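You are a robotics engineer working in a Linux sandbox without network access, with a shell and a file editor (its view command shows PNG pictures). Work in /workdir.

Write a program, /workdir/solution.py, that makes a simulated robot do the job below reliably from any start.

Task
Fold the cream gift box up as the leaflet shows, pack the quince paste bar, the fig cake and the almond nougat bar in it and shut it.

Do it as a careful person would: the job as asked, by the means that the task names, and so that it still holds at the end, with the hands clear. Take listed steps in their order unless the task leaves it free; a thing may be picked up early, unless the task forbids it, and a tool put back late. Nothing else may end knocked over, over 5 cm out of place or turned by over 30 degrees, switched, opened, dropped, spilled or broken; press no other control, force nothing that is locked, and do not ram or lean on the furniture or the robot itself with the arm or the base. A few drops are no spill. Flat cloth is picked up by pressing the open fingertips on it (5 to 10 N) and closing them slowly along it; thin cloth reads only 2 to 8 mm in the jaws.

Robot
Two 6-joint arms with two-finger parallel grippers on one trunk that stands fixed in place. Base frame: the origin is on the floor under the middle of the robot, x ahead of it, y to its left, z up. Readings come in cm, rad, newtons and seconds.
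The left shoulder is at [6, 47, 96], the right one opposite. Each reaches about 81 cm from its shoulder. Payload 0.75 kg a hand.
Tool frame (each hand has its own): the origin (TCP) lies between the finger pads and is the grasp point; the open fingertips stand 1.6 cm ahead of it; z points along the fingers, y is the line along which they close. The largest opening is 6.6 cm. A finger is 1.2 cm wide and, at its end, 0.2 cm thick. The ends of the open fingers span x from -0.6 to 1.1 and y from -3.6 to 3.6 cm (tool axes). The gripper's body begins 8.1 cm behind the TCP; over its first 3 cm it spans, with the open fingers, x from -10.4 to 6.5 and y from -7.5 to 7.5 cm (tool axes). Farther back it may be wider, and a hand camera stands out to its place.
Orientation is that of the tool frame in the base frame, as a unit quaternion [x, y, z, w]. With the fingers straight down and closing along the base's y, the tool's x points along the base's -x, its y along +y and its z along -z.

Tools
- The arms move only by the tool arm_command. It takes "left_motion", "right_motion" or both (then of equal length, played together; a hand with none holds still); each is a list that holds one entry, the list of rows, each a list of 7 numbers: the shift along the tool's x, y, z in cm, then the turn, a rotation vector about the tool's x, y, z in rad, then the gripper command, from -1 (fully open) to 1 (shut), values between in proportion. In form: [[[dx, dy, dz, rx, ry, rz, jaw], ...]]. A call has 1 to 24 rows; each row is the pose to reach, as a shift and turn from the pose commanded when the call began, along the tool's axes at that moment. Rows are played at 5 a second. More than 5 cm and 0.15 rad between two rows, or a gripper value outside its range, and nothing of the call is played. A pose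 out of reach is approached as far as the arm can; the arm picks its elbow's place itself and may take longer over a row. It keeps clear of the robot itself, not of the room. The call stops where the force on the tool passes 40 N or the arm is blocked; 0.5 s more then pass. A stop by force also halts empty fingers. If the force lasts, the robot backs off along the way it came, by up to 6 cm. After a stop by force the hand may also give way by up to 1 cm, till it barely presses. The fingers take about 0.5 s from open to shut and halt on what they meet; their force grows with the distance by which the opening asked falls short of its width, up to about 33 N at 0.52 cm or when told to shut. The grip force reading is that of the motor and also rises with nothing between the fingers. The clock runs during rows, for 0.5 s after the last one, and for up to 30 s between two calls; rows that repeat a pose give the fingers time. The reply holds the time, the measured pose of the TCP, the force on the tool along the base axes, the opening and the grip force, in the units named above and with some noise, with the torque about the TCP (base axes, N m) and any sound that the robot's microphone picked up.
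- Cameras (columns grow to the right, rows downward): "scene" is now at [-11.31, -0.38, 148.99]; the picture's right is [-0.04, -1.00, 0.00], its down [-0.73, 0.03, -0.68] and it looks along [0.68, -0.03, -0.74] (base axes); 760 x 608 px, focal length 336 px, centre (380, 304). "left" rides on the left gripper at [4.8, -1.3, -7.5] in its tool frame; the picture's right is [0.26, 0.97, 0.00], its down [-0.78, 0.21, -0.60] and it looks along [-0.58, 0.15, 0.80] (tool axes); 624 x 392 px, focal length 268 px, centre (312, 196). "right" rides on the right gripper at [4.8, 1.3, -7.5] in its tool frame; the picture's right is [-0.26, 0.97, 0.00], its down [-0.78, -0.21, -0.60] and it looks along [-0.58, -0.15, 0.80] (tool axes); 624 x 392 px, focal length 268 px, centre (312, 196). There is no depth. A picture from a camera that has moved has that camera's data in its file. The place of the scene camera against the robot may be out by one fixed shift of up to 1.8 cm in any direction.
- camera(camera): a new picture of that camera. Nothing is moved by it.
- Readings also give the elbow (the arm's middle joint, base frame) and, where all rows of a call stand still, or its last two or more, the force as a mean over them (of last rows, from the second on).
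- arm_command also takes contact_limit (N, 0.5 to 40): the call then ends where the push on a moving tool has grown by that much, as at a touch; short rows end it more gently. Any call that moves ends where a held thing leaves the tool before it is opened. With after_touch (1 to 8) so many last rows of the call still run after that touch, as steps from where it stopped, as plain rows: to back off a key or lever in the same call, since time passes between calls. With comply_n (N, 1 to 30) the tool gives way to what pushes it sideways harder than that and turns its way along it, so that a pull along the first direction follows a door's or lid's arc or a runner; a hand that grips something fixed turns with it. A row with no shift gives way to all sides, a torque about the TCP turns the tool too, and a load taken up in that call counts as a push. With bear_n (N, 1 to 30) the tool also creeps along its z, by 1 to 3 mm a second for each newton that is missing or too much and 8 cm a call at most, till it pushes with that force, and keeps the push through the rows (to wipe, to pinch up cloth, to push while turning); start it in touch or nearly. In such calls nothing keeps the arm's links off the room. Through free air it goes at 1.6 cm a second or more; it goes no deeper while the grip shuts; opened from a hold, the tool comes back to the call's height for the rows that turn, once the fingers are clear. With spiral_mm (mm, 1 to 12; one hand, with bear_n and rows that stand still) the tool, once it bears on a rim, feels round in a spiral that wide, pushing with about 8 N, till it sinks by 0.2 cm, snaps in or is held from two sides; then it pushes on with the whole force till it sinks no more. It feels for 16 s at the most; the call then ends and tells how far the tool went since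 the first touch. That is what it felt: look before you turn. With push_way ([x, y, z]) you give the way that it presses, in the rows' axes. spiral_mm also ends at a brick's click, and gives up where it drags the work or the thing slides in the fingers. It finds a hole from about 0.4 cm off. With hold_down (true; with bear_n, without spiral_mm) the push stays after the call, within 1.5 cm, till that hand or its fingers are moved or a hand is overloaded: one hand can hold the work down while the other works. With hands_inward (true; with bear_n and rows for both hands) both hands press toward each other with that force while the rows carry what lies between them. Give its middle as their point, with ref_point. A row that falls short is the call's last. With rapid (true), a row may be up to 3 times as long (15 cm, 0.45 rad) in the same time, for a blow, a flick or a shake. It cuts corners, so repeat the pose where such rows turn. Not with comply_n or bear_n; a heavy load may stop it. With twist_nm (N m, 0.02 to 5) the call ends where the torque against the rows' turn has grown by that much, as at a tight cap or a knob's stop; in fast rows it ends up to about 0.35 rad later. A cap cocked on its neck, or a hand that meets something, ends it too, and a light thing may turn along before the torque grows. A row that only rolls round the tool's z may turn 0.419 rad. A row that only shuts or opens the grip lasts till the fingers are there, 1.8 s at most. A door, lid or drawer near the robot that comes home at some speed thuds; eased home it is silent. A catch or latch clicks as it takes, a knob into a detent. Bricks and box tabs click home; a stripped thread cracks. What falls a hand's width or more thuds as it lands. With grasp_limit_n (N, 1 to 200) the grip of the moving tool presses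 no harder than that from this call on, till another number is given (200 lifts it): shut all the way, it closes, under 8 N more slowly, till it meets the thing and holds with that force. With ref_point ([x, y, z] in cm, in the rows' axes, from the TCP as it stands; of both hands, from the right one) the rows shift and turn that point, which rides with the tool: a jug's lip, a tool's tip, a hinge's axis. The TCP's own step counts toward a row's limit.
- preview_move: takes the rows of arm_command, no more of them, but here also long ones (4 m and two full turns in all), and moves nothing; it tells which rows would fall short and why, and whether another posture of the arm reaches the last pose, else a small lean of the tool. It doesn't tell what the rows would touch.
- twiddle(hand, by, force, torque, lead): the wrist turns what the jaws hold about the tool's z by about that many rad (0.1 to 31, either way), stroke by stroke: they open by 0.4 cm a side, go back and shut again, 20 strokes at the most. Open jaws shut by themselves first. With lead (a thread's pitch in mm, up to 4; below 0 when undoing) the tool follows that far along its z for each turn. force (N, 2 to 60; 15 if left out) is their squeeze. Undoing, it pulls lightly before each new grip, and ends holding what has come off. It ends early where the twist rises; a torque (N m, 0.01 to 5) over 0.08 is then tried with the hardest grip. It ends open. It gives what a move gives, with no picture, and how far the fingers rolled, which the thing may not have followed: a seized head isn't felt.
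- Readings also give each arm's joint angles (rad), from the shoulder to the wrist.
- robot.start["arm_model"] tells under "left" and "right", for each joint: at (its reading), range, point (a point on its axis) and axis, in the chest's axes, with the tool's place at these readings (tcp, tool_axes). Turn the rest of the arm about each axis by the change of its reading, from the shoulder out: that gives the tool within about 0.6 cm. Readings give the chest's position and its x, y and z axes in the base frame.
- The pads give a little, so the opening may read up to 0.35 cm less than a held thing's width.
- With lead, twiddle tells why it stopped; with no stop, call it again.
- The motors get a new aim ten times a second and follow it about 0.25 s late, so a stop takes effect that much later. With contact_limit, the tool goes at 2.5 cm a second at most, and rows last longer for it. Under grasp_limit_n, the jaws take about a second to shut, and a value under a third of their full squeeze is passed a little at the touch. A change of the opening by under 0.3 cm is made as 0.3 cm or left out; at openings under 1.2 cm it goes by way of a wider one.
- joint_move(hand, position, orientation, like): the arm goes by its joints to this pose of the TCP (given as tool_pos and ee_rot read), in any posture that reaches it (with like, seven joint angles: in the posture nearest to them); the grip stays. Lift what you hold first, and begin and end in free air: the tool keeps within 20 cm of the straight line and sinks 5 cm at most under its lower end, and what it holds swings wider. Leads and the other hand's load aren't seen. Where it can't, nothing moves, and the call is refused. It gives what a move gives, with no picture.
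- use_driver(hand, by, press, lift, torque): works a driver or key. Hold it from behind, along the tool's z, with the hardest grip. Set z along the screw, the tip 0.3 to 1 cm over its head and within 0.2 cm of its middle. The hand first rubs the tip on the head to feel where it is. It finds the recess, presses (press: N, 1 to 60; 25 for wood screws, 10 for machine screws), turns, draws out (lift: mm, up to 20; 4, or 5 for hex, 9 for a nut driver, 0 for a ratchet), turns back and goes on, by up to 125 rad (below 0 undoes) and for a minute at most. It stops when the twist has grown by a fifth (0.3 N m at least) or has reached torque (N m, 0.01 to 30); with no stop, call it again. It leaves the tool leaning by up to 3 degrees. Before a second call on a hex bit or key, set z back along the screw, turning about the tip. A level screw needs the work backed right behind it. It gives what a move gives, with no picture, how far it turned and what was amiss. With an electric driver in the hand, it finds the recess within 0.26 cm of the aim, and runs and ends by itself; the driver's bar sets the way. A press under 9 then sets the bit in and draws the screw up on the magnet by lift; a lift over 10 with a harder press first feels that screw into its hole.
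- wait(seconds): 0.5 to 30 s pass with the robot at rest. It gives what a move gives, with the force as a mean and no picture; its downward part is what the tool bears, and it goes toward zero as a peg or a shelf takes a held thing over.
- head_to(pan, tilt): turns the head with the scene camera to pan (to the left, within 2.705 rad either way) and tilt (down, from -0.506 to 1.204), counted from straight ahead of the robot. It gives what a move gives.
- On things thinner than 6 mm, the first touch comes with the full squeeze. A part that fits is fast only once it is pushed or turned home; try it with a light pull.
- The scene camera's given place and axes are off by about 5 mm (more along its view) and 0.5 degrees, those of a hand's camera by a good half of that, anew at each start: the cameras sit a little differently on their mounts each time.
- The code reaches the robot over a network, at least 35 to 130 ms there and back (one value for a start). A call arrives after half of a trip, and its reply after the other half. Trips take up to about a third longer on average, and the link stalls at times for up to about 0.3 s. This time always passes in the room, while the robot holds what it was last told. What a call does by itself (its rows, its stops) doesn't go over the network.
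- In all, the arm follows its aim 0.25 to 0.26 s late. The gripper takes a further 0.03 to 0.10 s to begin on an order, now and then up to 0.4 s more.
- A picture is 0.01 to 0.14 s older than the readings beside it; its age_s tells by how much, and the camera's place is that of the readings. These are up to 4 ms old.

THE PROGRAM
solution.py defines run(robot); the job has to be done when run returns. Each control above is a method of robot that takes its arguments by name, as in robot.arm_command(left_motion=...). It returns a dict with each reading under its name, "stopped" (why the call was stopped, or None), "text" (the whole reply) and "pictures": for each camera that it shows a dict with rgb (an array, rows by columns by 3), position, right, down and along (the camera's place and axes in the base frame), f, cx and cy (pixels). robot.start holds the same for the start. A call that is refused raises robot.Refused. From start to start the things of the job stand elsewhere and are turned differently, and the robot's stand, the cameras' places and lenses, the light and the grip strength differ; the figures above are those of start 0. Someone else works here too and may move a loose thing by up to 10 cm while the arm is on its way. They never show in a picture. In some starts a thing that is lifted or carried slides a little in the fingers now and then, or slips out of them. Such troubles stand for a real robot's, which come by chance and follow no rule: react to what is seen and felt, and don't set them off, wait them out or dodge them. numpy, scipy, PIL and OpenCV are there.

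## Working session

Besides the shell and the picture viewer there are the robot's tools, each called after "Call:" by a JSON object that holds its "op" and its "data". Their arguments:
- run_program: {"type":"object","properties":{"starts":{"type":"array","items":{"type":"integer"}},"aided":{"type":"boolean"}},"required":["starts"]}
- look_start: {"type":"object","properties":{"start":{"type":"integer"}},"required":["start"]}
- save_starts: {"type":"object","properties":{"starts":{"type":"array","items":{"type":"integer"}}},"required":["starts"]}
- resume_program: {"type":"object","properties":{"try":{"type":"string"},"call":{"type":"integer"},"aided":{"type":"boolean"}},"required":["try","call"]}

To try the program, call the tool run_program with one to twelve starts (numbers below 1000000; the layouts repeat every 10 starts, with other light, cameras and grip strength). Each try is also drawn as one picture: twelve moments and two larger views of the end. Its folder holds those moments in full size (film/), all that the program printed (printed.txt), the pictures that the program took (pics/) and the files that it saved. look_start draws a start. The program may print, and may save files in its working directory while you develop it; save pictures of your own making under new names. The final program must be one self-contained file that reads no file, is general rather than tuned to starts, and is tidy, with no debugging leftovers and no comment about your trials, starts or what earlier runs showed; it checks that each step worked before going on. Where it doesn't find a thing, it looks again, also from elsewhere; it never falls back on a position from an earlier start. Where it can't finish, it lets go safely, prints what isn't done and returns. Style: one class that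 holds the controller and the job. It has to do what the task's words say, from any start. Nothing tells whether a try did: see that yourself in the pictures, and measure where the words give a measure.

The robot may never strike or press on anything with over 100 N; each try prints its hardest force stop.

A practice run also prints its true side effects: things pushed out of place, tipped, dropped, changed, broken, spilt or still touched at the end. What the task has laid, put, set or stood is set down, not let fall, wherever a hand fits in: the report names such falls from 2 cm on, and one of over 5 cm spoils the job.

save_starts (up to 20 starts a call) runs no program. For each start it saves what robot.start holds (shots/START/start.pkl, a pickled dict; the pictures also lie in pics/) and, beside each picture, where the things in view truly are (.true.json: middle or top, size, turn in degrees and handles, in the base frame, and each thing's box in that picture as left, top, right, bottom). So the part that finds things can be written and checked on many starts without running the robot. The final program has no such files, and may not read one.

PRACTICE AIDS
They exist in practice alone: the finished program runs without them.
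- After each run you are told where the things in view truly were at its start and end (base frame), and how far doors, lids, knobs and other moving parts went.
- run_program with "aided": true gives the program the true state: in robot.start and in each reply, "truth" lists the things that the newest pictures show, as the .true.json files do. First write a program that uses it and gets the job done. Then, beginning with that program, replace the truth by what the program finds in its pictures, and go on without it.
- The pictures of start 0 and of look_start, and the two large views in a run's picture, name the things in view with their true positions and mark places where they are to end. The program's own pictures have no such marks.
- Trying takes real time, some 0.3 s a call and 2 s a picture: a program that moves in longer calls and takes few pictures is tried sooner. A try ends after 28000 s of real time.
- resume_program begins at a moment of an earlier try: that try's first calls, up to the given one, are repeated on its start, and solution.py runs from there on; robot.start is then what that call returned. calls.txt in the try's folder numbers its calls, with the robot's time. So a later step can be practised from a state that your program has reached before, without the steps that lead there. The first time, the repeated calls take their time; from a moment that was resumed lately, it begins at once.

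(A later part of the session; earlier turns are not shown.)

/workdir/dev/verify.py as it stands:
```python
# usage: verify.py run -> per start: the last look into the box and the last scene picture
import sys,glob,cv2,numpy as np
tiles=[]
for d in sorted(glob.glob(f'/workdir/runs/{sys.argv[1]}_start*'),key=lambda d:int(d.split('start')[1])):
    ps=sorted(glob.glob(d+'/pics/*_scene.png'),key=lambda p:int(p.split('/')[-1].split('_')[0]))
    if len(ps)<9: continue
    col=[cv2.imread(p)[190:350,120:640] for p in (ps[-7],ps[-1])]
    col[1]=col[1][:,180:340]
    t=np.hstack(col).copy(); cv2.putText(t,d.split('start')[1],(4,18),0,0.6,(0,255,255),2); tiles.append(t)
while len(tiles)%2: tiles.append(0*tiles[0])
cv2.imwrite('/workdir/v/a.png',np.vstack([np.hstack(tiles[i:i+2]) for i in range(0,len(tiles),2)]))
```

Call:
{"op": "run_program", "data": {"starts": [110,111,112,113,114,115,116,117,118,119]}}

```text
start 110: the program ran to its end; ended at 977 s after 539 calls; force stops 0; side effects: none; picture: runs/127_start110/film.png
truly, at the start (base frame, cm): cream gift box middle [48.4, -1.8, 74.1], turned 120.0 degrees; quince paste bar middle [40.0, 30.3, 75.0], turned 85.0 degrees; cream gift box inside top [48.1, -2.0, 74.3], turned 120.0 degrees; fig cake middle [51.2, 41.6, 75.0], turned -37.0 degrees; almond nougat bar middle [66.9, -39.6, 75.0], turned 100.0 degrees; cream gift box right lid wing middle [28.3, -0.7, 74.1], turned to 0.0 degrees (shut 90.0, open 0.0); cream gift box lid middle [34.1, -10.3, 74.1], turned to -0.0 degrees (shut 90.0, open 0.0); cream gift box tuck flap middle [27.3, -14.2, 74.1], turned to -0.0 degrees (shut 90.0, open 0.0); cream gift box right back ear middle [35.0, 4.8, 74.1], turned to 0.0 degrees (shut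 90.0, open 0.0); cream gift box back wall middle [41.2, -6.1, 74.1], turned to -0.0 degrees (shut 90.0, open 0.0); cream gift box left lid wing middle [39.6, -19.9, 74.1], turned to 0.0 degrees (shut 90.0, open 0.0); cream gift box right inner wall middle [38.9, 14.5, 74.1], turned to 0.0 degrees (shut 90.0, open 0.0); cream gift box right outer wall middle [41.9, 9.4, 74.1], turned to 0.0 degrees (shut 90.0, open 0.0); cream gift box right wall top middle [40.3, 11.9, 74.1], turned to 0.0 degrees (shut 90.0, open 0.0); cream gift box left back ear middle [47.6, -16.8, 74.1], turned to 0.0 degrees (shut 90.0, open 0.0); cream gift box right front ear middle [49.2, 13.1, 74.1], turned to -0.0 degrees (shut 90.0, open 0.0)
truly, at the end (base frame, cm): cream gift box left wall top middle [37.8, 10.0, 79.4], turned to 93.6 degrees (shut 90.0, open 0.0); cream gift box right wall top middle [37.8, -10.0, 79.4], turned to 92.7 degrees (shut 90.0, open 0.0); cream gift box left outer wall middle [37.8, 10.3, 76.8], turned to 89.5 degrees (shut 90.0, open 0.0); cream gift box right outer wall middle [37.8, -10.4, 76.8], turned to 89.5 degrees (shut 90.0, open 0.0); cream gift box left inner wall middle [37.8, 9.6, 76.8], turned to 85.6 degrees (shut 90.0, open 0.0); cream gift box right inner wall middle [37.8, -9.7, 76.8], turned to 86.5 degrees (shut 90.0, open 0.0); cream gift box left lid wing middle [37.8, 8.9, 77.3], turned to 98.7 degrees (shut 90.0, open 0.0)
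truly, parts that move: cream gift box right lid wing turns from 90 (shut) to 0 (open) degrees: 0 at the start, -1.5 to 172 on the way, 95.3 at the end; cream gift box lid turns from 90 (shut) to 0 (open) degrees: -0 at the start, -1.9 to 91.5 on the way, 91.5 at the end; cream gift box tuck flap turns from 90 (shut) to 0 (open) degrees: -0 at the start, -0.5 to 122.3 on the way, 88 at the end; cream gift box right back ear turns from 90 (shut) to 0 (open) degrees: 0 at the start, -57.2 to 156.7 on the way, 89.5 at the end; cream gift box back wall turns from 90 (shut) to 0 (open) degrees: -0 at the start, -0 to 91.5 on the way, 90.9 at the end; cream gift box left lid wing turns from 90 (shut) to 0 (open) degrees: 0 at the start, -3.1 to 172 on the way, 98.7 at the end; cream gift box right inner wall turns from 90 (shut) to 0 (open) degrees: 0 at the start, 0 to 111.3 on the way, 86.5 at the end; cream gift box right outer wall turns from 90 (shut) to 0 (open) degrees: 0 at the start, -0.1 to 90.5 on the way, 89.5 at the end
The box is folded, packed and shut.

start 111: the program ran to its end; ended at 980 s after 523 calls; force stops 0; side effects: none; picture: runs/127_start111/film.png
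truly, at the start (base frame, cm): cream gift box middle [47.6, -7.7, 74.1], turned 72.0 degrees; quince paste bar middle [32.7, 29.9, 75.0], turned -76.0 degrees; cream gift box inside top [47.2, -7.6, 74.3], turned 72.0 degrees; fig cake middle [44.8, 33.4, 75.0], turned -57.0 degrees; almond nougat bar middle [34.9, -42.9, 75.0], turned -22.0 degrees; cream gift box right lid wing middle [35.0, 8.0, 74.1], turned to 0.0 degrees (shut 90.0, open 0.0); cream gift box left lid wing middle [28.2, -13.2, 74.1], turned to 0.0 degrees (shut 90.0, open 0.0); cream gift box left back ear middle [35.9, -17.1, 74.1], turned to 0.0 degrees (shut 90.0, open 0.0); cream gift box right back ear middle [43.5, 6.8, 74.1], turned to 0.0 degrees (shut 90.0, open 0.0); cream gift box lid middle [31.7, -2.6, 74.1], turned to -0.0 degrees (shut 90.0, open 0.0); cream gift box back wall middle [39.6, -5.1, 74.1], turned to -0.0 degrees (shut 90.0, open 0.0); cream gift box tuck flap middle [24.2, -0.2, 74.1], turned to -0.0 degrees (shut 90.0, open 0.0); cream gift box left outer wall middle [43.6, -20.1, 74.1], turned to -0.0 degrees (shut 90.0, open 0.0); cream gift box left wall top middle [42.7, -22.9, 74.1], turned to 0.0 degrees (shut 90.0, open 0.0); cream gift box left inner wall middle [41.8, -25.7, 74.1], turned to 0.0 degrees (shut 90.0, open 0.0); cream gift box right wall top middle [52.4, 7.6, 74.1], turned to 0.0 degrees (shut 90.0, open 0.0)
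truly, at the end (base frame, cm): cream gift box left wall top middle [37.3, 10.3, 79.4], turned to 93.6 degrees (shut 90.0, open 0.0); cream gift box right wall top middle [37.1, -9.8, 79.4], turned to 93.4 degrees (shut 90.0, open 0.0); cream gift box left outer wall middle [37.3, 10.6, 76.8], turned to 89.5 degrees (shut 90.0, open 0.0); cream gift box left inner wall middle [37.3, 9.9, 76.8], turned to 85.7 degrees (shut 90.0, open 0.0); cream gift box right outer wall middle [37.1, -10.1, 76.8], turned to 89.5 degrees (shut 90.0, open 0.0); cream gift box left lid wing middle [37.2, 9.1, 77.3], turned to 99.0 degrees (shut 90.0, open 0.0); cream gift box right inner wall middle [37.1, -9.4, 76.8], turned to 85.8 degrees (shut 90.0, open 0.0)
truly, parts that move: cream gift box right lid wing turns from 90 (shut) to 0 (open) degrees: 0 at the start, -1.5 to 172 on the way, 95.3 at the end; cream gift box left lid wing turns from 90 (shut) to 0 (open) degrees: 0 at the start, -4.4 to 172 on the way, 99 at the end; cream gift box left back ear turns from 90 (shut) to 0 (open) degrees: 0 at the start, -36.4 to 155 on the way, 89.5 at the end; cream gift box right back ear turns from 90 (shut) to 0 (open) degrees: 0 at the start, -65.3 to 155.8 on the way, 89.5 at the end; cream gift box lid turns from 90 (shut) to 0 (open) degrees: -0 at the start, -2.9 to 91.1 on the way, 91.1 at the end; cream gift box back wall turns from 90 (shut) to 0 (open) degrees: -0 at the start, -0 to 91.5 on the way, 91.2 at the end; cream gift box tuck flap turns from 90 (shut) to 0 (open) degrees: -0 at the start, -0.9 to 117.4 on the way, 88.4 at the end; cream gift box left outer wall turns from 90 (shut) to 0 (open) degrees: -0 at the start, -0 to 90.6 on the way, 89.5 at the end
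The box is folded, packed and shut.

start 112: the program ran to its end; ended at 981 s after 525 calls; force stops 0; side effects: none; picture: runs/127_start112/film.png
truly, at the start (base frame, cm): cream gift box middle [36.6, -7.9, 74.1], turned -44.0 degrees; quince paste bar middle [27.1, 31.3, 75.0], turned 73.0 degrees; cream gift box inside top [36.8, -7.6, 74.3], turned -44.0 degrees; fig cake middle [53.3, 30.1, 75.0], turned 14.0 degrees; almond nougat bar middle [26.2, -26.9, 75.0], turned -43.0 degrees; cream gift box left lid wing middle [40.3, 11.9, 74.1], turned to 0.0 degrees (shut 90.0, open 0.0); cream gift box left back ear middle [33.4, 6.8, 74.1], turned to 0.0 degrees (shut 90.0, open 0.0); cream gift box right front ear middle [39.8, -22.5, 74.1], turned to -0.0 degrees (shut 90.0, open 0.0); cream gift box front wall middle [30.7, -13.9, 74.1], turned to 0.0 degrees (shut 90.0, open 0.0); cream gift box right outer wall middle [45.9, -16.9, 74.1], turned to -0.0 degrees (shut 90.0, open 0.0); cream gift box right wall top middle [48.0, -19.0, 74.1], turned to 0.0 degrees (shut 90.0, open 0.0); cream gift box lid middle [48.2, 4.1, 74.1], turned to -0.0 degrees (shut 90.0, open 0.0); cream gift box right inner wall middle [50.1, -21.1, 74.1], turned to 0.0 degrees (shut 90.0, open 0.0); cream gift box tuck flap middle [53.7, 9.7, 74.1], turned to -0.0 degrees (shut 90.0, open 0.0); cream gift box back wall middle [42.4, -1.8, 74.1], turned to -0.0 degrees (shut 90.0, open 0.0); cream gift box right back ear middle [51.3, -10.7, 74.1], turned to 0.0 degrees (shut 90.0, open 0.0)
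truly, at the end (base frame, cm): cream gift box right wall top middle [36.7, -9.7, 79.4], turned to 92.5 degrees (shut 90.0, open 0.0); cream gift box left wall top middle [37.5, 10.3, 79.4], turned to 93.6 degrees (shut 90.0, open 0.0); cream gift box right outer wall middle [36.7, -10.0, 76.8], turned to 89.5 degrees (shut 90.0, open 0.0); cream gift box left outer wall middle [37.5, 10.6, 76.8], turned to 89.5 degrees (shut 90.0, open 0.0); cream gift box right inner wall middle [36.8, -9.3, 76.8], turned to 86.7 degrees (shut 90.0, open 0.0); cream gift box left inner wall middle [37.5, 9.9, 76.8], turned to 85.6 degrees (shut 90.0, open 0.0); cream gift box left lid wing middle [37.5, 9.2, 77.3], turned to 98.8 degrees (shut 90.0, open 0.0)
truly, parts that move: cream gift box left lid wing turns from 90 (shut) to 0 (open) degrees: 0 at the start, -3.8 to 172 on the way, 98.8 at the end; cream gift box left back ear turns from 90 (shut) to 0 (open) degrees: 0 at the start, -31.8 to 153.9 on the way, 89.5 at the end; cream gift box right front ear turns from 90 (shut) to 0 (open) degrees: -0 at the start, -1.9 to 154.5 on the way, 89.5 at the end; cream gift box front wall turns from 90 (shut) to 0 (open) degrees: 0 at the start, 0 to 137.2 on the way, 89.2 at the end; cream gift box right outer wall turns from 90 (shut) to 0 (open) degrees: -0 at the start, -0.1 to 90.5 on the way, 89.5 at the end; cream gift box right wall top turns from 90 (shut) to 0 (open) degrees: 0 at the start, -0.1 to 98 on the way, 92.5 at the end; cream gift box lid turns from 90 (shut) to 0 (open) degrees: -0 at the start, -0 to 91.4 on the way, 91.4 at the end; cream gift box right inner wall turns from 90 (shut) to 0 (open) degrees: 0 at the start, 0 to 110.2 on the way, 86.7 at the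 end
The box is folded, packed and shut.

start 113: the program ran to its end; ended at 928 s after 511 calls; force stops 0; side effects: none; picture: runs/127_start113/film.png
truly, at the start (base frame, cm): cream gift box middle [30.9, 16.6, 74.1], turned -117.0 degrees; quince paste bar middle [55.1, 33.1, 75.0], turned -3.0 degrees; cream gift box inside top [31.3, 16.5, 74.3], turned -117.0 degrees; fig cake middle [33.7, 40.4, 75.0], turned 36.0 degrees; almond nougat bar middle [23.1, -28.1, 75.0], turned 67.0 degrees; cream gift box right back ear middle [32.6, 1.7, 74.1], turned to 0.0 degrees (shut 90.0, open 0.0); cream gift box right lid wing middle [40.9, -0.9, 74.1], turned to 0.0 degrees (shut 90.0, open 0.0); cream gift box right outer wall middle [25.0, 5.0, 74.1], turned to -0.0 degrees (shut 90.0, open 0.0); cream gift box right wall top middle [23.7, 2.4, 74.1], turned to 0.0 degrees (shut 90.0, open 0.0); cream gift box right inner wall middle [22.4, -0.2, 74.1], turned to 0.0 degrees (shut 90.0, open 0.0); cream gift box back wall middle [38.4, 12.9, 74.1], turned to -0.0 degrees (shut 90.0, open 0.0); cream gift box lid middle [45.8, 9.1, 74.1], turned to -0.0 degrees (shut 90.0, open 0.0); cream gift box tuck flap middle [52.8, 5.6, 74.1], turned to -0.0 degrees (shut 90.0, open 0.0); cream gift box left inner wall middle [39.4, 33.5, 74.1], turned to 0.0 degrees (shut 90.0, open 0.0); cream gift box left wall top middle [38.1, 30.9, 74.1], turned to 0.0 degrees (shut 90.0, open 0.0); cream gift box left outer wall middle [36.8, 28.2, 74.1], turned to -0.0 degrees (shut 90.0, open 0.0)
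truly, at the end (base frame, cm): cream gift box left wall top middle [37.4, 10.5, 79.4], turned to 92.8 degrees (shut 90.0, open 0.0); cream gift box right wall top middle [36.8, -9.5, 79.4], turned to 93.6 degrees (shut 90.0, open 0.0); cream gift box left outer wall middle [37.4, 10.9, 76.8], turned to 89.5 degrees (shut 90.0, open 0.0); cream gift box right outer wall middle [36.8, -9.8, 76.8], turned to 89.5 degrees (shut 90.0, open 0.0); cream gift box left inner wall middle [37.4, 10.1, 76.8], turned to 86.4 degrees (shut 90.0, open 0.0); cream gift box left lid wing middle [37.4, 9.4, 77.3], turned to 98.6 degrees (shut 90.0, open 0.0); cream gift box right inner wall middle [36.8, -9.1, 76.8], turned to 85.6 degrees (shut 90.0, open 0.0)
truly, parts that move: cream gift box right back ear turns from 90 (shut) to 0 (open) degrees: 0 at the start, -65.1 to 156.9 on the way, 89.5 at the end; cream gift box right lid wing turns from 90 (shut) to 0 (open) degrees: 0 at the start, -1.5 to 172 on the way, 95.4 at the end; cream gift box right outer wall turns from 90 (shut) to 0 (open) degrees: -0 at the start, -0.1 to 90.5 on the way, 89.5 at the end; cream gift box right wall top turns from 90 (shut) to 0 (open) degrees: 0 at the start, -0.1 to 98.4 on the way, 93.6 at the end; cream gift box right inner wall turns from 90 (shut) to 0 (open) degrees: 0 at the start, 0 to 110.6 on the way, 85.6 at the end; cream gift box back wall turns from 90 (shut) to 0 (open) degrees: -0 at the start, -0 to 96.7 on the way, 91.1 at the end; cream gift box lid turns from 90 (shut) to 0 (open) degrees: -0 at the start, -0.6 to 91.3 on the way, 91.3 at the end; cream gift box tuck flap turns from 90 (shut) to 0 (open) degrees: -0 at the start, -1.2 to 117 on the way, 88.2 at the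 end
The box is folded, packed and shut.

start 114: the program ran to its end; ended at 945 s after 525 calls; force stops 0; side effects: none; picture: runs/127_start114/film.png
truly, at the start (base frame, cm): cream gift box middle [41.7, 4.0, 74.1], turned 58.0 degrees; quince paste bar middle [36.4, 33.7, 75.0], turned -92.0 degrees; cream gift box inside top [41.4, 4.2, 74.3], turned 58.0 degrees; fig cake middle [47.3, 35.9, 75.0], turned 32.0 degrees; almond nougat bar middle [36.7, -27.5, 75.0], turned 77.0 degrees; cream gift box right lid wing middle [33.5, 22.4, 74.1], turned to 0.0 degrees (shut 90.0, open 0.0); cream gift box left back ear middle [28.1, -2.1, 74.1], turned to 0.0 degrees (shut 90.0, open 0.0); cream gift box right back ear middle [41.4, 19.0, 74.1], turned to 0.0 degrees (shut 90.0, open 0.0); cream gift box left outer wall middle [34.8, -7.0, 74.1], turned to -0.0 degrees (shut 90.0, open 0.0); cream gift box left wall top middle [33.2, -9.5, 74.1], turned to 0.0 degrees (shut 90.0, open 0.0); cream gift box left inner wall middle [31.6, -12.0, 74.1], turned to 0.0 degrees (shut 90.0, open 0.0); cream gift box left lid wing middle [21.6, 3.6, 74.1], turned to 0.0 degrees (shut 90.0, open 0.0); cream gift box lid middle [27.7, 12.9, 74.1], turned to -0.0 degrees (shut 90.0, open 0.0); cream gift box back wall middle [34.6, 8.5, 74.1], turned to -0.0 degrees (shut 90.0, open 0.0); cream gift box tuck flap middle [21.0, 17.1, 74.1], turned to -0.0 degrees (shut 90.0, open 0.0); cream gift box right outer wall middle [48.7, 15.0, 74.1], turned to -0.0 degrees (shut 90.0, open 0.0)
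truly, at the end (base frame, cm): cream gift box right wall top middle [37.3, -10.4, 79.4], turned to 93.5 degrees (shut 90.0, open 0.0); cream gift box left wall top middle [37.4, 9.6, 79.4], turned to 93.5 degrees (shut 90.0, open 0.0); cream gift box right outer wall middle [37.3, -10.7, 76.8], turned to 89.5 degrees (shut 90.0, open 0.0); cream gift box right inner wall middle [37.3, -10.0, 76.8], turned to 85.7 degrees (shut 90.0, open 0.0); cream gift box left outer wall middle [37.4, 10.0, 76.8], turned to 89.5 degrees (shut 90.0, open 0.0); cream gift box left inner wall middle [37.4, 9.3, 76.8], turned to 85.7 degrees (shut 90.0, open 0.0); cream gift box left lid wing middle [37.4, 8.5, 77.3], turned to 99.6 degrees (shut 90.0, open 0.0)
truly, parts that move: cream gift box right lid wing turns from 90 (shut) to 0 (open) degrees: 0 at the start, -1.5 to 172 on the way, 95.2 at the end; cream gift box left back ear turns from 90 (shut) to 0 (open) degrees: 0 at the start, -29 to 153.1 on the way, 89.5 at the end; cream gift box right back ear turns from 90 (shut) to 0 (open) degrees: 0 at the start, -53.8 to 155.2 on the way, 89.5 at the end; cream gift box left outer wall turns from 90 (shut) to 0 (open) degrees: -0 at the start, -0.9 to 90.6 on the way, 89.5 at the end; cream gift box left wall top turns from 90 (shut) to 0 (open) degrees: 0 at the start, 0 to 98 on the way, 93.5 at the end; cream gift box left inner wall turns from 90 (shut) to 0 (open) degrees: 0 at the start, 0 to 110.1 on the way, 85.7 at the end; cream gift box left lid wing turns from 90 (shut) to 0 (open) degrees: 0 at the start, -4.5 to 172 on the way, 99.6 at the end; cream gift box lid turns from 90 (shut) to 0 (open) degrees: -0 at the start, -0 to 91.2 on the way, 91.2 at the end
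The box is folded, packed and shut.

start 115: the program ran to its end; ended at 955 s after 530 calls; force stops 0; side effects: none; picture: runs/127_start115/film.png
truly, at the start (base frame, cm): cream gift box middle [48.5, 5.8, 74.1], turned 57.0 degrees; quince paste bar middle [44.2, 40.0, 75.0], turned -64.0 degrees; cream gift box inside top [48.2, 6.1, 74.3], turned 57.0 degrees; fig cake middle [32.2, 31.6, 75.0], turned 17.0 degrees; almond nougat bar middle [43.9, -26.6, 75.0], turned 55.0 degrees; cream gift box right lid wing middle [40.5, 24.3, 74.1], turned to 0.0 degrees (shut 90.0, open 0.0); cream gift box left back ear middle [34.8, -0.2, 74.1], turned to 0.0 degrees (shut 90.0, open 0.0); cream gift box left inner wall middle [38.2, -10.0, 74.1], turned to 0.0 degrees (shut 90.0, open 0.0); cream gift box right back ear middle [48.4, 20.8, 74.1], turned to 0.0 degrees (shut 90.0, open 0.0); cream gift box tuck flap middle [28.0, 19.2, 74.1], turned to -0.0 degrees (shut 90.0, open 0.0); cream gift box left wall top middle [39.8, -7.6, 74.1], turned to 0.0 degrees (shut 90.0, open 0.0); cream gift box left lid wing middle [28.4, 5.7, 74.1], turned to 0.0 degrees (shut 90.0, open 0.0); cream gift box left outer wall middle [41.5, -5.1, 74.1], turned to -0.0 degrees (shut 90.0, open 0.0); cream gift box lid middle [34.6, 14.9, 74.1], turned to -0.0 degrees (shut 90.0, open 0.0); cream gift box back wall middle [41.5, 10.4, 74.1], turned to -0.0 degrees (shut 90.0, open 0.0); cream gift box right wall top middle [57.2, 19.2, 74.1], turned to 0.0 degrees (shut 90.0, open 0.0)
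truly, at the end (base frame, cm): cream gift box left wall top middle [37.1, 10.9, 79.4], turned to 92.7 degrees (shut 90.0, open 0.0); cream gift box left outer wall middle [37.1, 11.2, 76.8], turned to 89.5 degrees (shut 90.0, open 0.0); cream gift box right wall top middle [37.2, -9.2, 79.4], turned to 93.7 degrees (shut 90.0, open 0.0); cream gift box left inner wall middle [37.1, 10.5, 76.8], turned to 86.5 degrees (shut 90.0, open 0.0); cream gift box left lid wing middle [37.1, 9.7, 77.3], turned to 98.8 degrees (shut 90.0, open 0.0); cream gift box right outer wall middle [37.2, -9.5, 76.8], turned to 89.5 degrees (shut 90.0, open 0.0); cream gift box right inner wall middle [37.2, -8.8, 76.8], turned to 85.5 degrees (shut 90.0, open 0.0)
truly, parts that move: cream gift box right lid wing turns from 90 (shut) to 0 (open) degrees: 0 at the start, -1.5 to 172 on the way, 97.2 at the end; cream gift box left back ear turns from 90 (shut) to 0 (open) degrees: 0 at the start, -35.5 to 157.1 on the way, 89.5 at the end; cream gift box left inner wall turns from 90 (shut) to 0 (open) degrees: 0 at the start, 0 to 111.2 on the way, 86.5 at the end; cream gift box right back ear turns from 90 (shut) to 0 (open) degrees: 0 at the start, -63.9 to 154.7 on the way, 89.5 at the end; cream gift box tuck flap turns from 90 (shut) to 0 (open) degrees: -0 at the start, -2.3 to 123.8 on the way, 88.4 at the end; cream gift box left wall top turns from 90 (shut) to 0 (open) degrees: 0 at the start, 0 to 98.5 on the way, 92.7 at the end; cream gift box left lid wing turns from 90 (shut) to 0 (open) degrees: 0 at the start, -4 to 172 on the way, 98.8 at the end; cream gift box left outer wall turns from 90 (shut) to 0 (open) degrees: -0 at the start, -0 to 90.6 on the way, 89.5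 at the end
The box is folded, packed and shut.

start 116: the program ran to its end; ended at 921 s after 508 calls; force stops 0; side effects: none; picture: runs/127_start116/film.png
truly, at the start (base frame, cm): cream gift box middle [31.7, 9.9, 74.1], turned -87.0 degrees; quince paste bar middle [37.3, 34.9, 75.0], turned -173.0 degrees; cream gift box inside top [32.1, 9.9, 74.3], turned -87.0 degrees; fig cake middle [52.8, 33.3, 75.0], turned 13.0 degrees; almond nougat bar middle [44.0, -31.8, 75.0], turned -18.0 degrees; cream gift box right wall top middle [32.4, -6.1, 74.1], turned to 0.0 degrees (shut 90.0, open 0.0); cream gift box right outer wall middle [32.3, -3.1, 74.1], turned to -0.0 degrees (shut 90.0, open 0.0); cream gift box right front ear middle [24.0, -3.0, 74.1], turned to -0.0 degrees (shut 90.0, open 0.0); cream gift box right inner wall middle [32.6, -9.0, 74.1], turned to 0.0 degrees (shut 90.0, open 0.0); cream gift box right back ear middle [40.5, -2.2, 74.1], turned to 0.0 degrees (shut 90.0, open 0.0); cream gift box front wall middle [23.3, 9.5, 74.1], turned to 0.0 degrees (shut 90.0, open 0.0); cream gift box left back ear middle [39.3, 22.8, 74.1], turned to 0.0 degrees (shut 90.0, open 0.0); cream gift box left lid wing middle [47.9, 21.8, 74.1], turned to 0.0 degrees (shut 90.0, open 0.0); cream gift box left inner wall middle [30.8, 28.8, 74.1], turned to 0.0 degrees (shut 90.0, open 0.0); cream gift box left wall top middle [30.9, 25.8, 74.1], turned to 0.0 degrees (shut 90.0, open 0.0); cream gift box back wall middle [40.1, 10.3, 74.1], turned to -0.0 degrees (shut 90.0, open 0.0)
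truly, at the end (base frame, cm): cream gift box left wall top middle [37.5, 10.8, 79.4], turned to 93.3 degrees (shut 90.0, open 0.0); cream gift box right wall top middle [37.0, -9.3, 79.4], turned to 93.1 degrees (shut 90.0, open 0.0); cream gift box left outer wall middle [37.5, 11.1, 76.8], turned to 89.5 degrees (shut 90.0, open 0.0); cream gift box left inner wall middle [37.5, 10.4, 76.8], turned to 85.9 degrees (shut 90.0, open 0.0); cream gift box left lid wing middle [37.5, 9.7, 77.3], turned to 98.5 degrees (shut 90.0, open 0.0); cream gift box right outer wall middle [37.0, -9.6, 76.8], turned to 89.5 degrees (shut 90.0, open 0.0); cream gift box right inner wall middle [37.0, -8.9, 76.8], turned to 86.2 degrees (shut 90.0, open 0.0)
truly, parts that move: cream gift box right wall top turns from 90 (shut) to 0 (open) degrees: 0 at the start, 0 to 98.5 on the way, 93.1 at the end; cream gift box right outer wall turns from 90 (shut) to 0 (open) degrees: -0 at the start, -0.1 to 90.5 on the way, 89.5 at the end; cream gift box right front ear turns from 90 (shut) to 0 (open) degrees: -0 at the start, -3.2 to 146.9 on the way, 89.5 at the end; cream gift box right inner wall turns from 90 (shut) to 0 (open) degrees: 0 at the start, -0.1 to 108.6 on the way, 86.2 at the end; cream gift box right back ear turns from 90 (shut) to 0 (open) degrees: 0 at the start, -58.5 to 155.9 on the way, 89.5 at the end; cream gift box front wall turns from 90 (shut) to 0 (open) degrees: 0 at the start, 0 to 138.6 on the way, 89.2 at the end; cream gift box left back ear turns from 90 (shut) to 0 (open) degrees: 0 at the start, -31.9 to 156.3 on the way, 89.5 at the end; cream gift box left lid wing turns from 90 (shut) to 0 (open) degrees: 0 at the start, -3.5 to 172 on the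 way, 98.5 at the end
The box is folded, packed and shut.

start 117: the program ran to its end; ended at 915 s after 506 calls; force stops 0; side effects: none; picture: runs/127_start117/film.png
truly, at the start (base frame, cm): cream gift box middle [37.3, -10.1, 74.1], turned -60.0 degrees; quince paste bar middle [36.7, 33.9, 75.0], turned -105.0 degrees; cream gift box inside top [37.6, -9.9, 74.3], turned -60.0 degrees; fig cake middle [46.9, 31.6, 75.0], turned 27.0 degrees; almond nougat bar middle [30.0, -37.5, 75.0], turned -171.0 degrees; cream gift box right front ear middle [36.4, -25.0, 74.1], turned to -0.0 degrees (shut 90.0, open 0.0); cream gift box left inner wall middle [27.8, 6.3, 74.1], turned to 0.0 degrees (shut 90.0, open 0.0); cream gift box right outer wall middle [43.8, -21.3, 74.1], turned to -0.0 degrees (shut 90.0, open 0.0); cream gift box left back ear middle [38.2, 4.9, 74.1], turned to 0.0 degrees (shut 90.0, open 0.0); cream gift box left wall top middle [29.3, 3.8, 74.1], turned to 0.0 degrees (shut 90.0, open 0.0); cream gift box front wall middle [30.1, -14.3, 74.1], turned to 0.0 degrees (shut 90.0, open 0.0); cream gift box right wall top middle [45.3, -23.9, 74.1], turned to 0.0 degrees (shut 90.0, open 0.0); cream gift box left outer wall middle [30.8, 1.2, 74.1], turned to -0.0 degrees (shut 90.0, open 0.0); cream gift box right inner wall middle [46.8, -26.4, 74.1], turned to 0.0 degrees (shut 90.0, open 0.0); cream gift box left lid wing middle [46.2, 8.0, 74.1], turned to 0.0 degrees (shut 90.0, open 0.0); cream gift box right back ear middle [50.7, -16.7, 74.1], turned to 0.0 degrees (shut 90.0, open 0.0)
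truly, at the end (base frame, cm): cream gift box right wall top middle [38.1, -9.8, 79.4], turned to 93.5 degrees (shut 90.0, open 0.0); cream gift box left wall top middle [38.7, 10.3, 79.4], turned to 93.0 degrees (shut 90.0, open 0.0); cream gift box right outer wall middle [38.1, -10.1, 76.8], turned to 89.5 degrees (shut 90.0, open 0.0); cream gift box left outer wall middle [38.7, 10.6, 76.8], turned to 89.5 degrees (shut 90.0, open 0.0); cream gift box right inner wall middle [38.1, -9.4, 76.8], turned to 85.7 degrees (shut 90.0, open 0.0); cream gift box left inner wall middle [38.6, 9.9, 76.8], turned to 86.2 degrees (shut 90.0, open 0.0); cream gift box left lid wing middle [38.6, 9.1, 77.3], turned to 98.6 degrees (shut 90.0, open 0.0)
truly, parts that move: cream gift box right front ear turns from 90 (shut) to 0 (open) degrees: -0 at the start, -2.1 to 151.4 on the way, 89.5 at the end; cream gift box left inner wall turns from 90 (shut) to 0 (open) degrees: 0 at the start, 0 to 112.3 on the way, 86.2 at the end; cream gift box right outer wall turns from 90 (shut) to 0 (open) degrees: -0 at the start, -0.1 to 90.5 on the way, 89.5 at the end; cream gift box left back ear turns from 90 (shut) to 0 (open) degrees: 0 at the start, -33.6 to 155.8 on the way, 89.5 at the end; cream gift box left wall top turns from 90 (shut) to 0 (open) degrees: 0 at the start, 0 to 97.9 on the way, 93 at the end; cream gift box front wall turns from 90 (shut) to 0 (open) degrees: 0 at the start, 0 to 137.5 on the way, 89.3 at the end; cream gift box right wall top turns from 90 (shut) to 0 (open) degrees: 0 at the start, -0.1 to 98.4 on the way, 93.5 at the end; cream gift box left outer wall turns from 90 (shut) to 0 (open) degrees: -0 at the start, -0.2 to 90.6 on the way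, 89.5 at the end
The box is folded, packed and shut.

start 118: the program ran to its end; ended at 926 s after 514 calls; force stops 0; side effects: none; picture: runs/127_start118/film.png
truly, at the start (base frame, cm): cream gift box middle [35.8, -1.9, 74.1], turned -126.0 degrees; quince paste bar middle [28.2, 29.0, 75.0], turned -36.0 degrees; cream gift box inside top [36.2, -2.1, 74.3], turned -126.0 degrees; fig cake middle [62.7, 31.7, 75.0], turned -33.0 degrees; almond nougat bar middle [37.6, -28.0, 75.0], turned 18.0 degrees; cream gift box left front ear middle [36.5, 13.1, 74.1], turned to -0.0 degrees (shut 90.0, open 0.0); cream gift box back wall middle [42.7, -6.8, 74.1], turned to -0.0 degrees (shut 90.0, open 0.0); cream gift box right outer wall middle [28.2, -12.4, 74.1], turned to -0.0 degrees (shut 90.0, open 0.0); cream gift box right back ear middle [35.2, -16.9, 74.1], turned to 0.0 degrees (shut 90.0, open 0.0); cream gift box front wall middle [29.0, 3.0, 74.1], turned to 0.0 degrees (shut 90.0, open 0.0); cream gift box right wall top middle [26.5, -14.9, 74.1], turned to 0.0 degrees (shut 90.0, open 0.0); cream gift box right front ear middle [21.8, -7.2, 74.1], turned to -0.0 degrees (shut 90.0, open 0.0); cream gift box left inner wall middle [46.9, 13.4, 74.1], turned to 0.0 degrees (shut 90.0, open 0.0); cream gift box left wall top middle [45.2, 11.1, 74.1], turned to 0.0 degrees (shut 90.0, open 0.0); cream gift box left outer wall middle [43.4, 8.6, 74.1], turned to -0.0 degrees (shut 90.0, open 0.0); cream gift box right inner wall middle [24.8, -17.2, 74.1], turned to 0.0 degrees (shut 90.0, open 0.0)
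truly, at the end (base frame, cm): cream gift box right wall top middle [37.0, -10.0, 79.4], turned to 93.1 degrees (shut 90.0, open 0.0); cream gift box left wall top middle [36.9, 10.0, 79.4], turned to 93.2 degrees (shut 90.0, open 0.0); cream gift box right outer wall middle [37.0, -10.3, 76.8], turned to 89.5 degrees (shut 90.0, open 0.0); cream gift box left outer wall middle [36.9, 10.4, 76.8], turned to 89.5 degrees (shut 90.0, open 0.0); cream gift box right inner wall middle [37.0, -9.6, 76.8], turned to 86.1 degrees (shut 90.0, open 0.0); cream gift box left inner wall middle [36.9, 9.7, 76.8], turned to 86.1 degrees (shut 90.0, open 0.0); cream gift box left lid wing middle [36.9, 8.9, 77.3], turned to 98.6 degrees (shut 90.0, open 0.0)
truly, parts that move: cream gift box left front ear turns from 90 (shut) to 0 (open) degrees: -0 at the start, -2.3 to 147.2 on the way, 89.5 at the end; cream gift box back wall turns from 90 (shut) to 0 (open) degrees: -0 at the start, -0 to 91.5 on the way, 91 at the end; cream gift box right outer wall turns from 90 (shut) to 0 (open) degrees: -0 at the start, -0.1 to 90.5 on the way, 89.5 at the end; cream gift box right back ear turns from 90 (shut) to 0 (open) degrees: 0 at the start, -67 to 157.1 on the way, 89.5 at the end; cream gift box front wall turns from 90 (shut) to 0 (open) degrees: 0 at the start, 0 to 137.3 on the way, 89.2 at the end; cream gift box right wall top turns from 90 (shut) to 0 (open) degrees: 0 at the start, -0.1 to 98.9 on the way, 93.1 at the end; cream gift box right front ear turns from 90 (shut) to 0 (open) degrees: -0 at the start, -1.9 to 149.2 on the way, 89.5 at the end; cream gift box left inner wall turns from 90 (shut) to 0 (open) degrees: 0 at the start, 0 to 111.5 on the way, 86.1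 at the end
The box is folded, packed and shut.

start 119: the program ran to its end; ended at 910 s after 514 calls; force stops 0; side effects: none; picture: runs/127_start119/film.png
truly, at the start (base frame, cm): cream gift box middle [32.5, 8.6, 74.1], turned -163.0 degrees; quince paste bar middle [30.5, 33.7, 75.0], turned -9.0 degrees; cream gift box inside top [32.6, 8.2, 74.3], turned -163.0 degrees; fig cake middle [51.5, 35.0, 75.0], turned -149.0 degrees; almond nougat bar middle [42.2, -29.0, 75.0], turned 20.0 degrees; cream gift box back wall middle [35.0, 0.6, 74.1], turned to -0.0 degrees (shut 90.0, open 0.0); cream gift box right back ear middle [23.0, -3.0, 74.1], turned to 0.0 degrees (shut 90.0, open 0.0); cream gift box right lid wing middle [26.9, -10.7, 74.1], turned to 0.0 degrees (shut 90.0, open 0.0); cream gift box lid middle [37.5, -7.3, 74.1], turned to -0.0 degrees (shut 90.0, open 0.0); cream gift box right outer wall middle [20.1, 4.7, 74.1], turned to -0.0 degrees (shut 90.0, open 0.0); cream gift box tuck flap middle [39.8, -14.8, 74.1], turned to -0.0 degrees (shut 90.0, open 0.0); cream gift box front wall middle [30.0, 16.6, 74.1], turned to 0.0 degrees (shut 90.0, open 0.0); cream gift box left back ear middle [46.9, 4.5, 74.1], turned to 0.0 degrees (shut 90.0, open 0.0); cream gift box left lid wing middle [48.1, -4.1, 74.1], turned to 0.0 degrees (shut 90.0, open 0.0); cream gift box left outer wall middle [44.9, 12.5, 74.1], turned to -0.0 degrees (shut 90.0, open 0.0); cream gift box left wall top middle [47.7, 13.4, 74.1], turned to 0.0 degrees (shut 90.0, open 0.0)
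truly, at the end (base frame, cm): cream gift box left wall top middle [38.2, 10.3, 79.4], turned to 93.3 degrees (shut 90.0, open 0.0); cream gift box right wall top middle [37.8, -9.7, 79.4], turned to 93.2 degrees (shut 90.0, open 0.0); cream gift box left outer wall middle [38.2, 10.7, 76.8], turned to 89.5 degrees (shut 90.0, open 0.0); cream gift box right outer wall middle [37.8, -10.0, 76.8], turned to 89.5 degrees (shut 90.0, open 0.0); cream gift box left inner wall middle [38.2, 10.0, 76.8], turned to 85.9 degrees (shut 90.0, open 0.0); cream gift box left lid wing middle [38.2, 9.2, 77.3], turned to 98.7 degrees (shut 90.0, open 0.0); cream gift box right inner wall middle [37.8, -9.3, 76.8], turned to 86.0 degrees (shut 90.0, open 0.0)
truly, parts that move: cream gift box back wall turns from 90 (shut) to 0 (open) degrees: -0 at the start, -0 to 91.5 on the way, 91.1 at the end; cream gift box right back ear turns from 90 (shut) to 0 (open) degrees: 0 at the start, -56.2 to 153.5 on the way, 89.5 at the end; cream gift box right lid wing turns from 90 (shut) to 0 (open) degrees: 0 at the start, -1.5 to 172 on the way, 95 at the end; cream gift box lid turns from 90 (shut) to 0 (open) degrees: -0 at the start, -0 to 91.3 on the way, 91.3 at the end; cream gift box right outer wall turns from 90 (shut) to 0 (open) degrees: -0 at the start, -0.1 to 90.5 on the way, 89.5 at the end; cream gift box tuck flap turns from 90 (shut) to 0 (open) degrees: -0 at the start, -1.7 to 114.6 on the way, 88.2 at the end; cream gift box front wall turns from 90 (shut) to 0 (open) degrees: 0 at the start, 0 to 137.7 on the way, 89.2 at the end; cream gift box left back ear turns from 90 (shut) to 0 (open) degrees: 0 at the start, -30.5 to 156.8 on the way, 89.5 at the end
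The box is folded, packed and shut.
```

```bash
cd /workdir && cp solution.py /tmp/solution_127.py && rm -rf /tmp/src_127 && cp -r src /tmp/src_127 && python3 dev/verify.py 127; cat runs/127_start*/printed.txt | sort | uniq -c; cmp solution.py runs/127_start110/solution.py && echo same; grep -n "self.note\|self.log\|self.mark\|self.keep\|open(\|pickle\|truth" solution.py; grep -n "#" solution.py | grep -v "# ---"; grep -c "^class " solution.py
```

```text
     10 The box is folded, packed and shut.
same
66:TIP = np.array([0.36, 0.0, 1.6])  # midway between the fingertips, in the tool frame
70:JOINT_LAG = np.array([0.002, 0.0135, 0.007, 0.003, 0.003, 0.003])  # friction over stiffness
72:JOINT_STIFFNESS = np.array([85.0, 280.0, 270.0, 45.0, 100.0, 15.0])  # N m / rad
220:# outlines of the two fingertips as the right hand's camera sees them, in the tool frame
355:            "almond nougat bar": (0.308, 0.452, 0.24)}  # shares of red, green and blue
418:AJAR = 1.5  # jaws that hold a wing to the lid without pressing it flat, which would set it too far in
419:FOLD_RANGES = {"front": (0.0, 79), "back": (0.0, 91), "ear": (-36.0, 91)}  # where a crease may rest with the sides open
420:SLOTS = (-5.4, 0.0, 5.4)  # u of the packets in the box
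421:ASIDE = np.array([22.0, -3.0, 15.0])  # where a hand is clear of the box, in the box frame
430:        self.offset = {hand: np.zeros(6) for hand in HANDS}  # true joint angles less the readings
439:        self.table = None  # its outline
440:        self.near, self.far = None, None  # the x of the table's edge, and where the things at its back begin
442:        self.tuck_rest, self.wing_set = 0.0, False  # where the tuck flap rests, and whether the right wing is square
1
```

View /workdir/v/a.png

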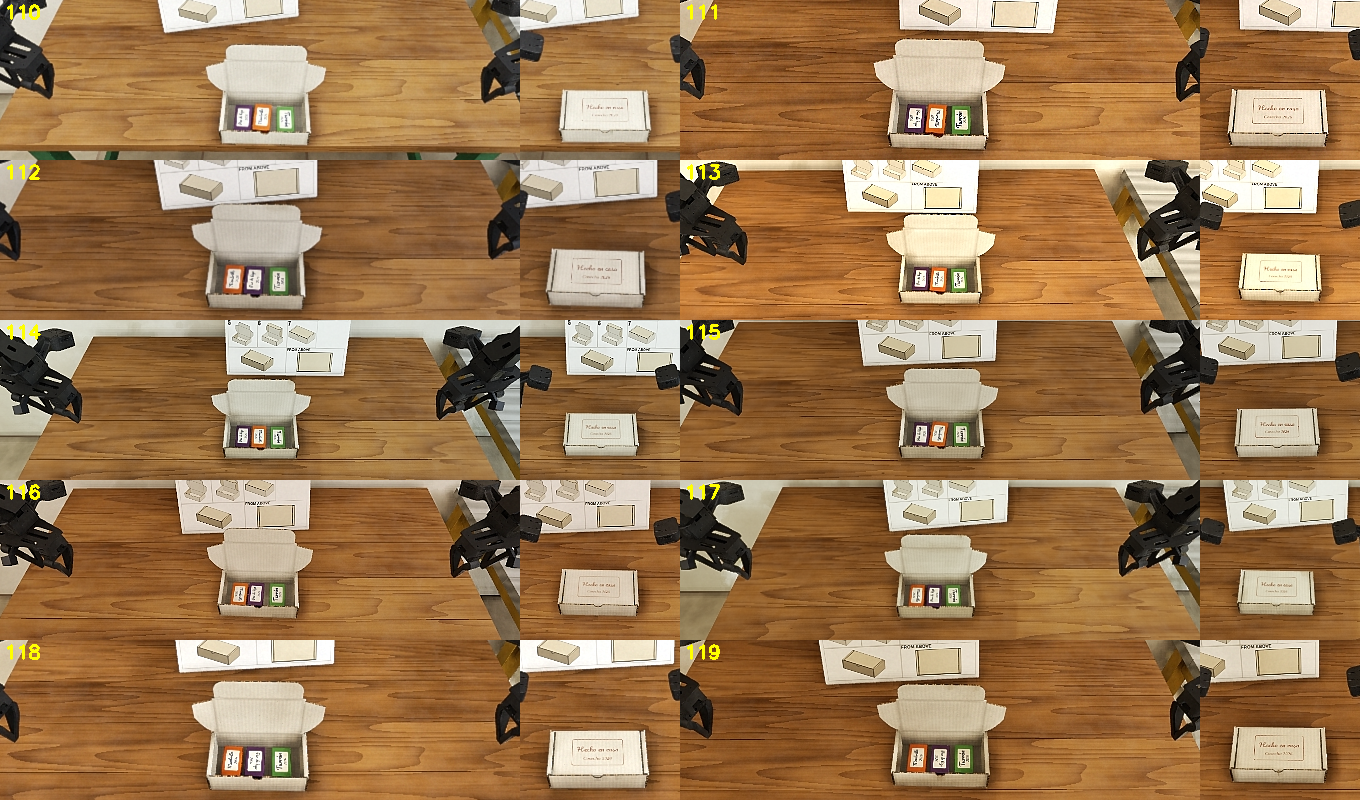

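View /workdir/runs/127_start119/film.png

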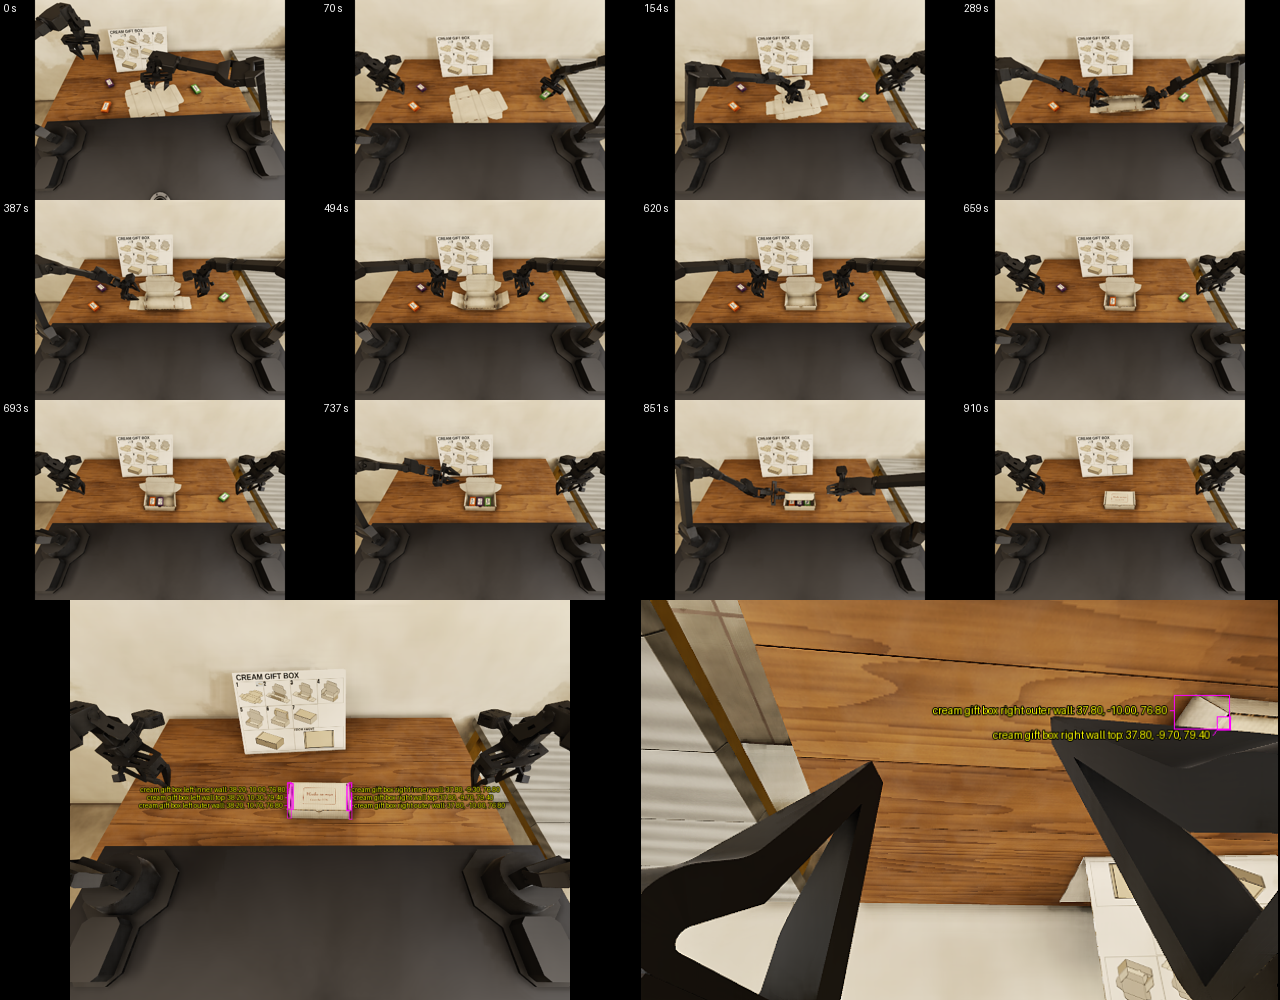

